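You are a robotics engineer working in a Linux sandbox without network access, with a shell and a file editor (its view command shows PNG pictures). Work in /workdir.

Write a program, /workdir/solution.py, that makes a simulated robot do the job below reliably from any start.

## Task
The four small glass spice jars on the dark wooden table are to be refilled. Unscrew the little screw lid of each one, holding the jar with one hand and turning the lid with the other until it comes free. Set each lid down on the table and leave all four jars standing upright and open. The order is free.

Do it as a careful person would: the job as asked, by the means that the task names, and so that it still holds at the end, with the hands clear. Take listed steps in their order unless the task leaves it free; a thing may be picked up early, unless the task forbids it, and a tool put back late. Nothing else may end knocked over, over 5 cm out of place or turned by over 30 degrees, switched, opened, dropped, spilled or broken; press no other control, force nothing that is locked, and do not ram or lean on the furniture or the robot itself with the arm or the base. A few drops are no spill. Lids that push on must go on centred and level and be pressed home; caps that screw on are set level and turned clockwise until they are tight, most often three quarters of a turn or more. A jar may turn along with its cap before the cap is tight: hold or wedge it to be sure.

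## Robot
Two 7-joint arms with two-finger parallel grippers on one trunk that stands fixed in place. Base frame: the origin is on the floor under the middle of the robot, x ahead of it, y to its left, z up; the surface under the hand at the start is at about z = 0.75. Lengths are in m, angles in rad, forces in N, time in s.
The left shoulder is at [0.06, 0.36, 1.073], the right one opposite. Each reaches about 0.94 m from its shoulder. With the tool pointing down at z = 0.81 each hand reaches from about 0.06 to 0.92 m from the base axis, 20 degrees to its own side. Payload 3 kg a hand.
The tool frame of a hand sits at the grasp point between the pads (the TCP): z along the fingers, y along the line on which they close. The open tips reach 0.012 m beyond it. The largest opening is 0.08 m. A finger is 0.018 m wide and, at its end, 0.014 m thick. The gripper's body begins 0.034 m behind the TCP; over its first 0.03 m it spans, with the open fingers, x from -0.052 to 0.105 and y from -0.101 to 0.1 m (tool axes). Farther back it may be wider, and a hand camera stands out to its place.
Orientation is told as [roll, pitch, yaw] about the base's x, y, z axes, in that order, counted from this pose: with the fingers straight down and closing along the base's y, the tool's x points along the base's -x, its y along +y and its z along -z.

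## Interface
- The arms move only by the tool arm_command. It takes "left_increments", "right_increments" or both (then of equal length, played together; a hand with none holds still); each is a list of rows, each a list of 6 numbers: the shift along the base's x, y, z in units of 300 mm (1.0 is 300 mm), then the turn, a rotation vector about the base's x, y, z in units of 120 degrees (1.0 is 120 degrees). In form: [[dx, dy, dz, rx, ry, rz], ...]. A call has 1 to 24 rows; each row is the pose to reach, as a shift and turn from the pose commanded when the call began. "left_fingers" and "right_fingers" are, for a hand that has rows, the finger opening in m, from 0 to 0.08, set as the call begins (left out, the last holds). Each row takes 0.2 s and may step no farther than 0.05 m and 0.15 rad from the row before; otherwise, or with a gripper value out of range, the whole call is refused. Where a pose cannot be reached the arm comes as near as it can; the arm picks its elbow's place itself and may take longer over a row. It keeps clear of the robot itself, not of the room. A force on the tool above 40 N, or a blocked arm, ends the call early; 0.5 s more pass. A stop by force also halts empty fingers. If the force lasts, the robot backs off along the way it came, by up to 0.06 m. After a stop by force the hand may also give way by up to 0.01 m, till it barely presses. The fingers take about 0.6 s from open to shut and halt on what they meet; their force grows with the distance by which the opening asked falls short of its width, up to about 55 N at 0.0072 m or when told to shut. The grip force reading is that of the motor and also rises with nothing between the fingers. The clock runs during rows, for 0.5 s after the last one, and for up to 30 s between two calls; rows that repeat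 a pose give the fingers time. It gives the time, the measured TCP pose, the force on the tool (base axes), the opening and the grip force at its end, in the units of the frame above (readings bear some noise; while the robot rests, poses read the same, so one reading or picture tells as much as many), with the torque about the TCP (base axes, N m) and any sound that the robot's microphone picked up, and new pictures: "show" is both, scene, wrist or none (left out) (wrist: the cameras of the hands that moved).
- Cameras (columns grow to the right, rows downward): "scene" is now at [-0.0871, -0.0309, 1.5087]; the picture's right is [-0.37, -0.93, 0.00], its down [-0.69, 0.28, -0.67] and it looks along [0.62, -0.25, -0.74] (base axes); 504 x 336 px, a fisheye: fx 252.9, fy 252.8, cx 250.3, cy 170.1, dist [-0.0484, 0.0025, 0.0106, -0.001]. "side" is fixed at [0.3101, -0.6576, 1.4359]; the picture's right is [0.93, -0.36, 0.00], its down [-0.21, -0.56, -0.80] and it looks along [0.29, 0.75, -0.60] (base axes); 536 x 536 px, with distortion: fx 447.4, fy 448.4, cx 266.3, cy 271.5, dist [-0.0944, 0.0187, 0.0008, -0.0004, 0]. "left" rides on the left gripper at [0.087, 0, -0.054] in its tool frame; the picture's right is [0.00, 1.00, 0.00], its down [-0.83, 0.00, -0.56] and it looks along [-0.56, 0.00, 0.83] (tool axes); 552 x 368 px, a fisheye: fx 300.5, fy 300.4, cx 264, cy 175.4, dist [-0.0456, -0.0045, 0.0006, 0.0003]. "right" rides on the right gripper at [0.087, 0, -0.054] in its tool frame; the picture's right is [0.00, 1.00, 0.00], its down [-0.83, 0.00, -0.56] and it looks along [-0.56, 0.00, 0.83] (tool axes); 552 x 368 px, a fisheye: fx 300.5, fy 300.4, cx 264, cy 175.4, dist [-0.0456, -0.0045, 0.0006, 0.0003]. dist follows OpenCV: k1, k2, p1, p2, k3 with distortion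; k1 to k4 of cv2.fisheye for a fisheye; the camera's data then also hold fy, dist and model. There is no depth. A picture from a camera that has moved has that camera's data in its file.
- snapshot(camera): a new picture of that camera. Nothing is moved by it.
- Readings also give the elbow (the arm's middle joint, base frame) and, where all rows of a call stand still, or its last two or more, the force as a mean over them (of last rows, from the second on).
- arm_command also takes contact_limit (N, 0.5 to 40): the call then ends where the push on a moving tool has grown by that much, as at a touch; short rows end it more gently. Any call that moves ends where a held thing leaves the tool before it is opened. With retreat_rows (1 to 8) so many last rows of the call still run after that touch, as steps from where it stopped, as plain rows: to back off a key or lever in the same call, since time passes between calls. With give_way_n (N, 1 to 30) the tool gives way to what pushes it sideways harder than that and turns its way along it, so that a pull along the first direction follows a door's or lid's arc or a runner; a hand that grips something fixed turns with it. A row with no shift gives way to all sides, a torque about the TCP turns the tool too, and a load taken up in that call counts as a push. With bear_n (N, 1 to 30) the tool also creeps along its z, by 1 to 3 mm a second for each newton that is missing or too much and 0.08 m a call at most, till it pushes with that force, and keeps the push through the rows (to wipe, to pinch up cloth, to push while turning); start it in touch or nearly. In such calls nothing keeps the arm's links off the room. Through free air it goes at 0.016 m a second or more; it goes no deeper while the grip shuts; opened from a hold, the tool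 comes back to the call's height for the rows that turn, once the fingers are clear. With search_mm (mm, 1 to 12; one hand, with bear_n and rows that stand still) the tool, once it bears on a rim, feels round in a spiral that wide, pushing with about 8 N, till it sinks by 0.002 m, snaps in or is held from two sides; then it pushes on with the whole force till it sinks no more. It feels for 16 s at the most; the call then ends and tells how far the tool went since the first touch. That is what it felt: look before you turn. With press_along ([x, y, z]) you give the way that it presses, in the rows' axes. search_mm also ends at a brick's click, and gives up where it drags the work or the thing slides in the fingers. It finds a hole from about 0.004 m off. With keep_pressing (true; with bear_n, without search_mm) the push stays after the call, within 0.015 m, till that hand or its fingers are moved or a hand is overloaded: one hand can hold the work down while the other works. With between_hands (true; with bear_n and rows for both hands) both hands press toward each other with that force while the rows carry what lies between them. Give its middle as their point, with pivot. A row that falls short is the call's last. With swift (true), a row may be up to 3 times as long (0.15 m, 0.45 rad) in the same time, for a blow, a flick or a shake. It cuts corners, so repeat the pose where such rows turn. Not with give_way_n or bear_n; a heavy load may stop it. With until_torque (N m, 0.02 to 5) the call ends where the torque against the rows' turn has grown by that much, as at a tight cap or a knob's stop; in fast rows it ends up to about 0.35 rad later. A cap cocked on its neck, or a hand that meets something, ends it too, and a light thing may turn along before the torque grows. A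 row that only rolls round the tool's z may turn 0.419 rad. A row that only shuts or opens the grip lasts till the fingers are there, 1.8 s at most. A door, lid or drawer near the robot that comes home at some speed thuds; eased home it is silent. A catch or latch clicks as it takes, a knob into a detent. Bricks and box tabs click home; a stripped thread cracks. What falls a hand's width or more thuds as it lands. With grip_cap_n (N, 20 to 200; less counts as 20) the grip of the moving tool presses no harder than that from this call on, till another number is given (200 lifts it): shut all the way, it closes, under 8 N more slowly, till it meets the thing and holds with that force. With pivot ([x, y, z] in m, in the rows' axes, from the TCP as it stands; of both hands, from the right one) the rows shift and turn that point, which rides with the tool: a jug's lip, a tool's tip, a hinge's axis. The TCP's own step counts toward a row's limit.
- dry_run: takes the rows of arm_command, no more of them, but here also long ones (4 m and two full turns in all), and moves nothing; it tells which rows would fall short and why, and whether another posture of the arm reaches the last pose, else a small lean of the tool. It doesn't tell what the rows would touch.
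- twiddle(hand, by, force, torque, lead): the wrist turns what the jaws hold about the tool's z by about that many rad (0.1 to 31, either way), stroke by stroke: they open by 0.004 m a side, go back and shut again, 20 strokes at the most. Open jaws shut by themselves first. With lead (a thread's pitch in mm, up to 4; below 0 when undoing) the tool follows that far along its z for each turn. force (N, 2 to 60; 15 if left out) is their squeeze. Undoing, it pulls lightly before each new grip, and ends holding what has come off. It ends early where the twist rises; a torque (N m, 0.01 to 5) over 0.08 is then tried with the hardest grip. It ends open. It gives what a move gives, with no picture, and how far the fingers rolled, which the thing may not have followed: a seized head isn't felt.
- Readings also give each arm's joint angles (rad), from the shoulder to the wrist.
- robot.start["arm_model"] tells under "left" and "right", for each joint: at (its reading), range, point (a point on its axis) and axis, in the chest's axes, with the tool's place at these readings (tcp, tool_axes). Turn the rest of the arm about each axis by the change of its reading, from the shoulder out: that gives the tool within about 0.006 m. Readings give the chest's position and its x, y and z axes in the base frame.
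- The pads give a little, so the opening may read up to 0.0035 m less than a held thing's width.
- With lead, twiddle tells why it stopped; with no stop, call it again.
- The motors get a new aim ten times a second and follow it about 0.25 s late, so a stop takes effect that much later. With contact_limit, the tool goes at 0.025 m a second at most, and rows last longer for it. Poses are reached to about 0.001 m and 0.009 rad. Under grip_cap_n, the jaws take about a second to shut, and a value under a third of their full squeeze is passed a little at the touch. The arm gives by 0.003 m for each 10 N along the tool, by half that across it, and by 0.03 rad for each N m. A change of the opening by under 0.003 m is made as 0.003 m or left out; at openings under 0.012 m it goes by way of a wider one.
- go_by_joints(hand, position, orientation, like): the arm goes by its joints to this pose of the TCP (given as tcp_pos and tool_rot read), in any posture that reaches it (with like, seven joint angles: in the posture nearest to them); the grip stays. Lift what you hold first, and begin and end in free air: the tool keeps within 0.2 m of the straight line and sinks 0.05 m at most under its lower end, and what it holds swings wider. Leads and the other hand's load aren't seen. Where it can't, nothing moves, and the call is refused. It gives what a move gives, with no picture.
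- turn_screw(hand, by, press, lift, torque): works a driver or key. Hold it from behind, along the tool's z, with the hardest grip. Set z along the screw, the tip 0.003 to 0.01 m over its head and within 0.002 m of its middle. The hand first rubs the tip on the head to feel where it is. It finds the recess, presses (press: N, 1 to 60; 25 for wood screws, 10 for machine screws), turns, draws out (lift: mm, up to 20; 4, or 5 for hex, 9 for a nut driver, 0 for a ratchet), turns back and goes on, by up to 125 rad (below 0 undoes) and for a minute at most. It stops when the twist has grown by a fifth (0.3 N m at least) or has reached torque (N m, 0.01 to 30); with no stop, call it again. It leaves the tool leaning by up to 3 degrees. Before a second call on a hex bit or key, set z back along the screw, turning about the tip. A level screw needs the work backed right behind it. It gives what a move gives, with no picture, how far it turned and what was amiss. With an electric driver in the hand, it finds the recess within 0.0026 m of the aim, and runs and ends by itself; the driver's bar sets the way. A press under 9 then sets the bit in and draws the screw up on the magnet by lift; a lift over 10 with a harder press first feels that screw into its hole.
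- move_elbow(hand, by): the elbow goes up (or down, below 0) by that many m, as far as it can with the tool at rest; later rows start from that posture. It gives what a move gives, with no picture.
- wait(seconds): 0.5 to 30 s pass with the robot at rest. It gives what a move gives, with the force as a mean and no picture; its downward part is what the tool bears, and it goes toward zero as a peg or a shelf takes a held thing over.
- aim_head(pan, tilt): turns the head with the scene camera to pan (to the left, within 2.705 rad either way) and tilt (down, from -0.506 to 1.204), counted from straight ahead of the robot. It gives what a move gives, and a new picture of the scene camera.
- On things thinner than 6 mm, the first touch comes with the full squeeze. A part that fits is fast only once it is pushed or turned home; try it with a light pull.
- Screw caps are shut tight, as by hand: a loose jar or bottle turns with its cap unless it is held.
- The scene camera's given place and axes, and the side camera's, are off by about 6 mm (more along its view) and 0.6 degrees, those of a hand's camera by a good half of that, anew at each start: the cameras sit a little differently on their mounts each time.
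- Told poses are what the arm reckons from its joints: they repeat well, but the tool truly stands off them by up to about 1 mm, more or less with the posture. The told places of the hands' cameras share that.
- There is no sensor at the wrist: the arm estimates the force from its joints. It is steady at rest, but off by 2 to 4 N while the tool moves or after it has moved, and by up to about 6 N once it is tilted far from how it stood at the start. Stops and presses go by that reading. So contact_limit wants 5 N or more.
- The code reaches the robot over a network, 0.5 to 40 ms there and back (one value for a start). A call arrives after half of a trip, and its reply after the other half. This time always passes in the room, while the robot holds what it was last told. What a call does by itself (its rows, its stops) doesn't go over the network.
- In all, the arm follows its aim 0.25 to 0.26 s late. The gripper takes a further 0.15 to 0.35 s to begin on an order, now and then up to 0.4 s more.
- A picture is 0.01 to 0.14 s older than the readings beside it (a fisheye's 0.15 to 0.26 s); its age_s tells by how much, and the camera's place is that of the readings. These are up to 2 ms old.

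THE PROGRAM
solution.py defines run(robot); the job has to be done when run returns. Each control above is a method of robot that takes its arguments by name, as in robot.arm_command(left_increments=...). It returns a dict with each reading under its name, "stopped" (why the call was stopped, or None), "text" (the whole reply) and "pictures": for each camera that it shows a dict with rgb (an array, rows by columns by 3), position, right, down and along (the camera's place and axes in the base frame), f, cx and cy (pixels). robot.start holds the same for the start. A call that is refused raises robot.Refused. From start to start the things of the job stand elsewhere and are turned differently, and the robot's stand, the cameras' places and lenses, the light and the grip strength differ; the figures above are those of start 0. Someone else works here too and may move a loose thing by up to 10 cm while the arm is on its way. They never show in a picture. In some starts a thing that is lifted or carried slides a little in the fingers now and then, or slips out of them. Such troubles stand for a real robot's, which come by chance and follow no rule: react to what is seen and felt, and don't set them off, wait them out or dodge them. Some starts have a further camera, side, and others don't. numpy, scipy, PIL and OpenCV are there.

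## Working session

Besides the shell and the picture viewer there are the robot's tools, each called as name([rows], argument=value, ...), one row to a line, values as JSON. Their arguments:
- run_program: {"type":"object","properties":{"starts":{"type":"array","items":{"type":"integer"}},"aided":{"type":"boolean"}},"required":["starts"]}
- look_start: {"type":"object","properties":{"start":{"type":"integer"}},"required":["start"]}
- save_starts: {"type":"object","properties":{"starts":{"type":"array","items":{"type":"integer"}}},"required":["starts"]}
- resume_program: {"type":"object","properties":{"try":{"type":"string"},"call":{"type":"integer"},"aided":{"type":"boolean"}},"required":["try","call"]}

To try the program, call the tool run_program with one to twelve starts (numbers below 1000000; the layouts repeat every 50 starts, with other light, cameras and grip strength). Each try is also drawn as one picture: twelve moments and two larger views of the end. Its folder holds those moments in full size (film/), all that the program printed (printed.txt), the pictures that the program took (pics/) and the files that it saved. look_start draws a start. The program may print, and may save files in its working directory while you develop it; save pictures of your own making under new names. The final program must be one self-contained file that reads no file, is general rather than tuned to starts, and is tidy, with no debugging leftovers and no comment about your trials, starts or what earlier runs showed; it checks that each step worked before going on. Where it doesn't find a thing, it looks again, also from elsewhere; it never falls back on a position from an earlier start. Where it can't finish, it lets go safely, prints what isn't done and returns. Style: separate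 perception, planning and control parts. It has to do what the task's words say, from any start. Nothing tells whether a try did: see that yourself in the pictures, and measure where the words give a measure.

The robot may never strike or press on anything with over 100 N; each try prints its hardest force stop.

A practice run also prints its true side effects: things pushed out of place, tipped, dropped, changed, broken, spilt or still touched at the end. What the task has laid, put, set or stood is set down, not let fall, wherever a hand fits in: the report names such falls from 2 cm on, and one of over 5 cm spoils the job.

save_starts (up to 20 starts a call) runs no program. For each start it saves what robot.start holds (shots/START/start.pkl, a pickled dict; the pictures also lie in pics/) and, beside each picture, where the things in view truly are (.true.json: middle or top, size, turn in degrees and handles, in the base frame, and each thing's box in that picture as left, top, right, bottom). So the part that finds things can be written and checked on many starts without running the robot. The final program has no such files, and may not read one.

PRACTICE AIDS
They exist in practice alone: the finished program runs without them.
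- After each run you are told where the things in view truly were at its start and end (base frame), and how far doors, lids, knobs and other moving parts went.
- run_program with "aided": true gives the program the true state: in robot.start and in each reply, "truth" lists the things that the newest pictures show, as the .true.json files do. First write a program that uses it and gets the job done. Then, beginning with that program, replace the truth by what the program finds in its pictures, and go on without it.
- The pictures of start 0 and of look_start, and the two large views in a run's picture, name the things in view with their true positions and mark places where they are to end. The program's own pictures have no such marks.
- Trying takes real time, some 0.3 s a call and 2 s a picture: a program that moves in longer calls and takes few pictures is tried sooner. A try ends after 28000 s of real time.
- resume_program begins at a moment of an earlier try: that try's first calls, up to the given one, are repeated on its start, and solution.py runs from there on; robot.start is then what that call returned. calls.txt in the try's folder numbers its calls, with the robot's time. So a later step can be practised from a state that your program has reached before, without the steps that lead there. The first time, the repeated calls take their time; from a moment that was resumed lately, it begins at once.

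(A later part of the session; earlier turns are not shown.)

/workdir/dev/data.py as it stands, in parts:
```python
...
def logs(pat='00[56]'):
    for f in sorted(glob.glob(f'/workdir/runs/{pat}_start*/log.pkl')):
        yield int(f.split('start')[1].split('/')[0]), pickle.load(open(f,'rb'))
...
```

View /workdir/dev/t.png

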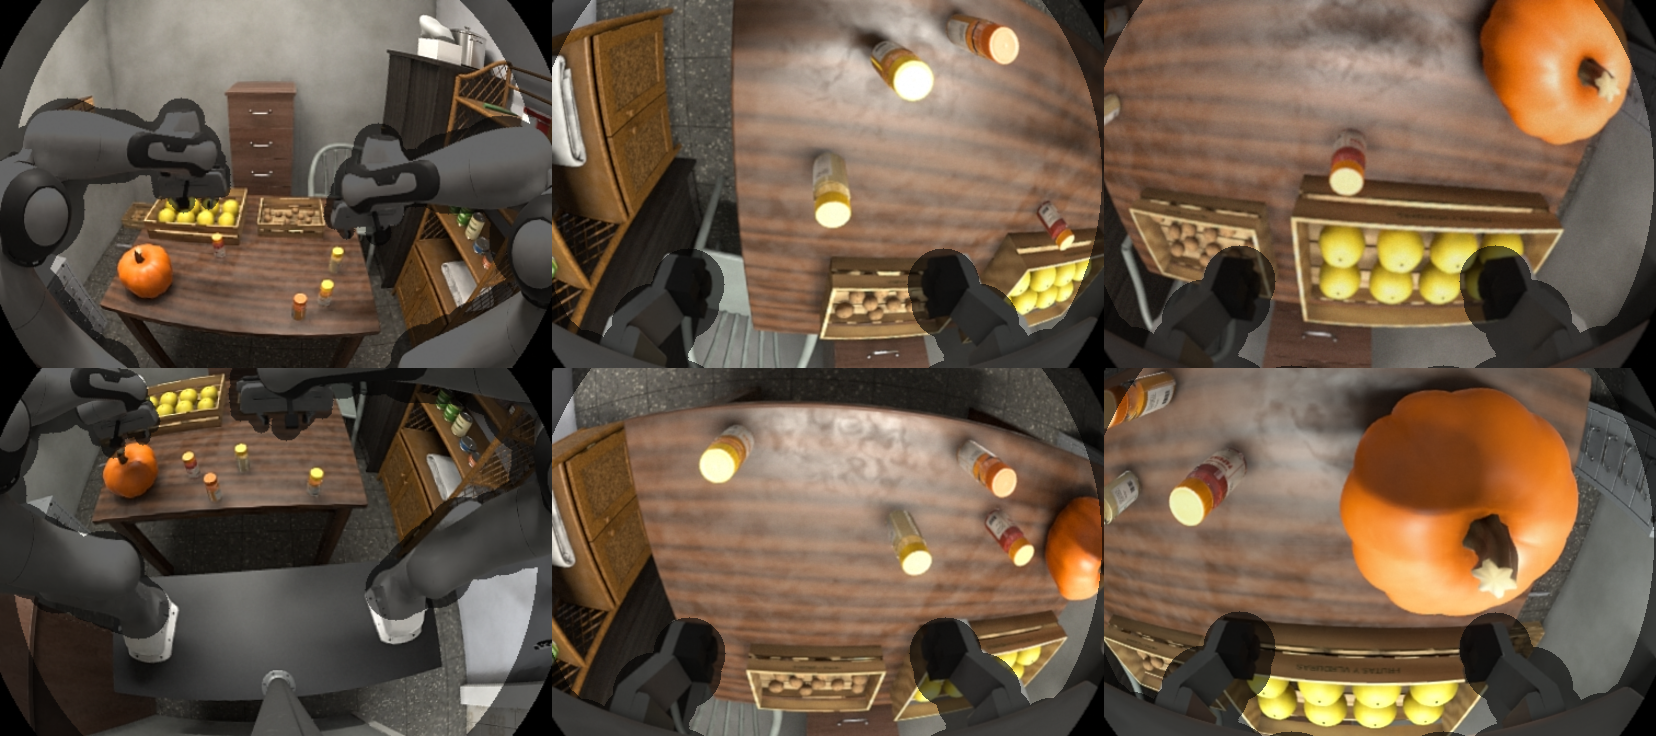

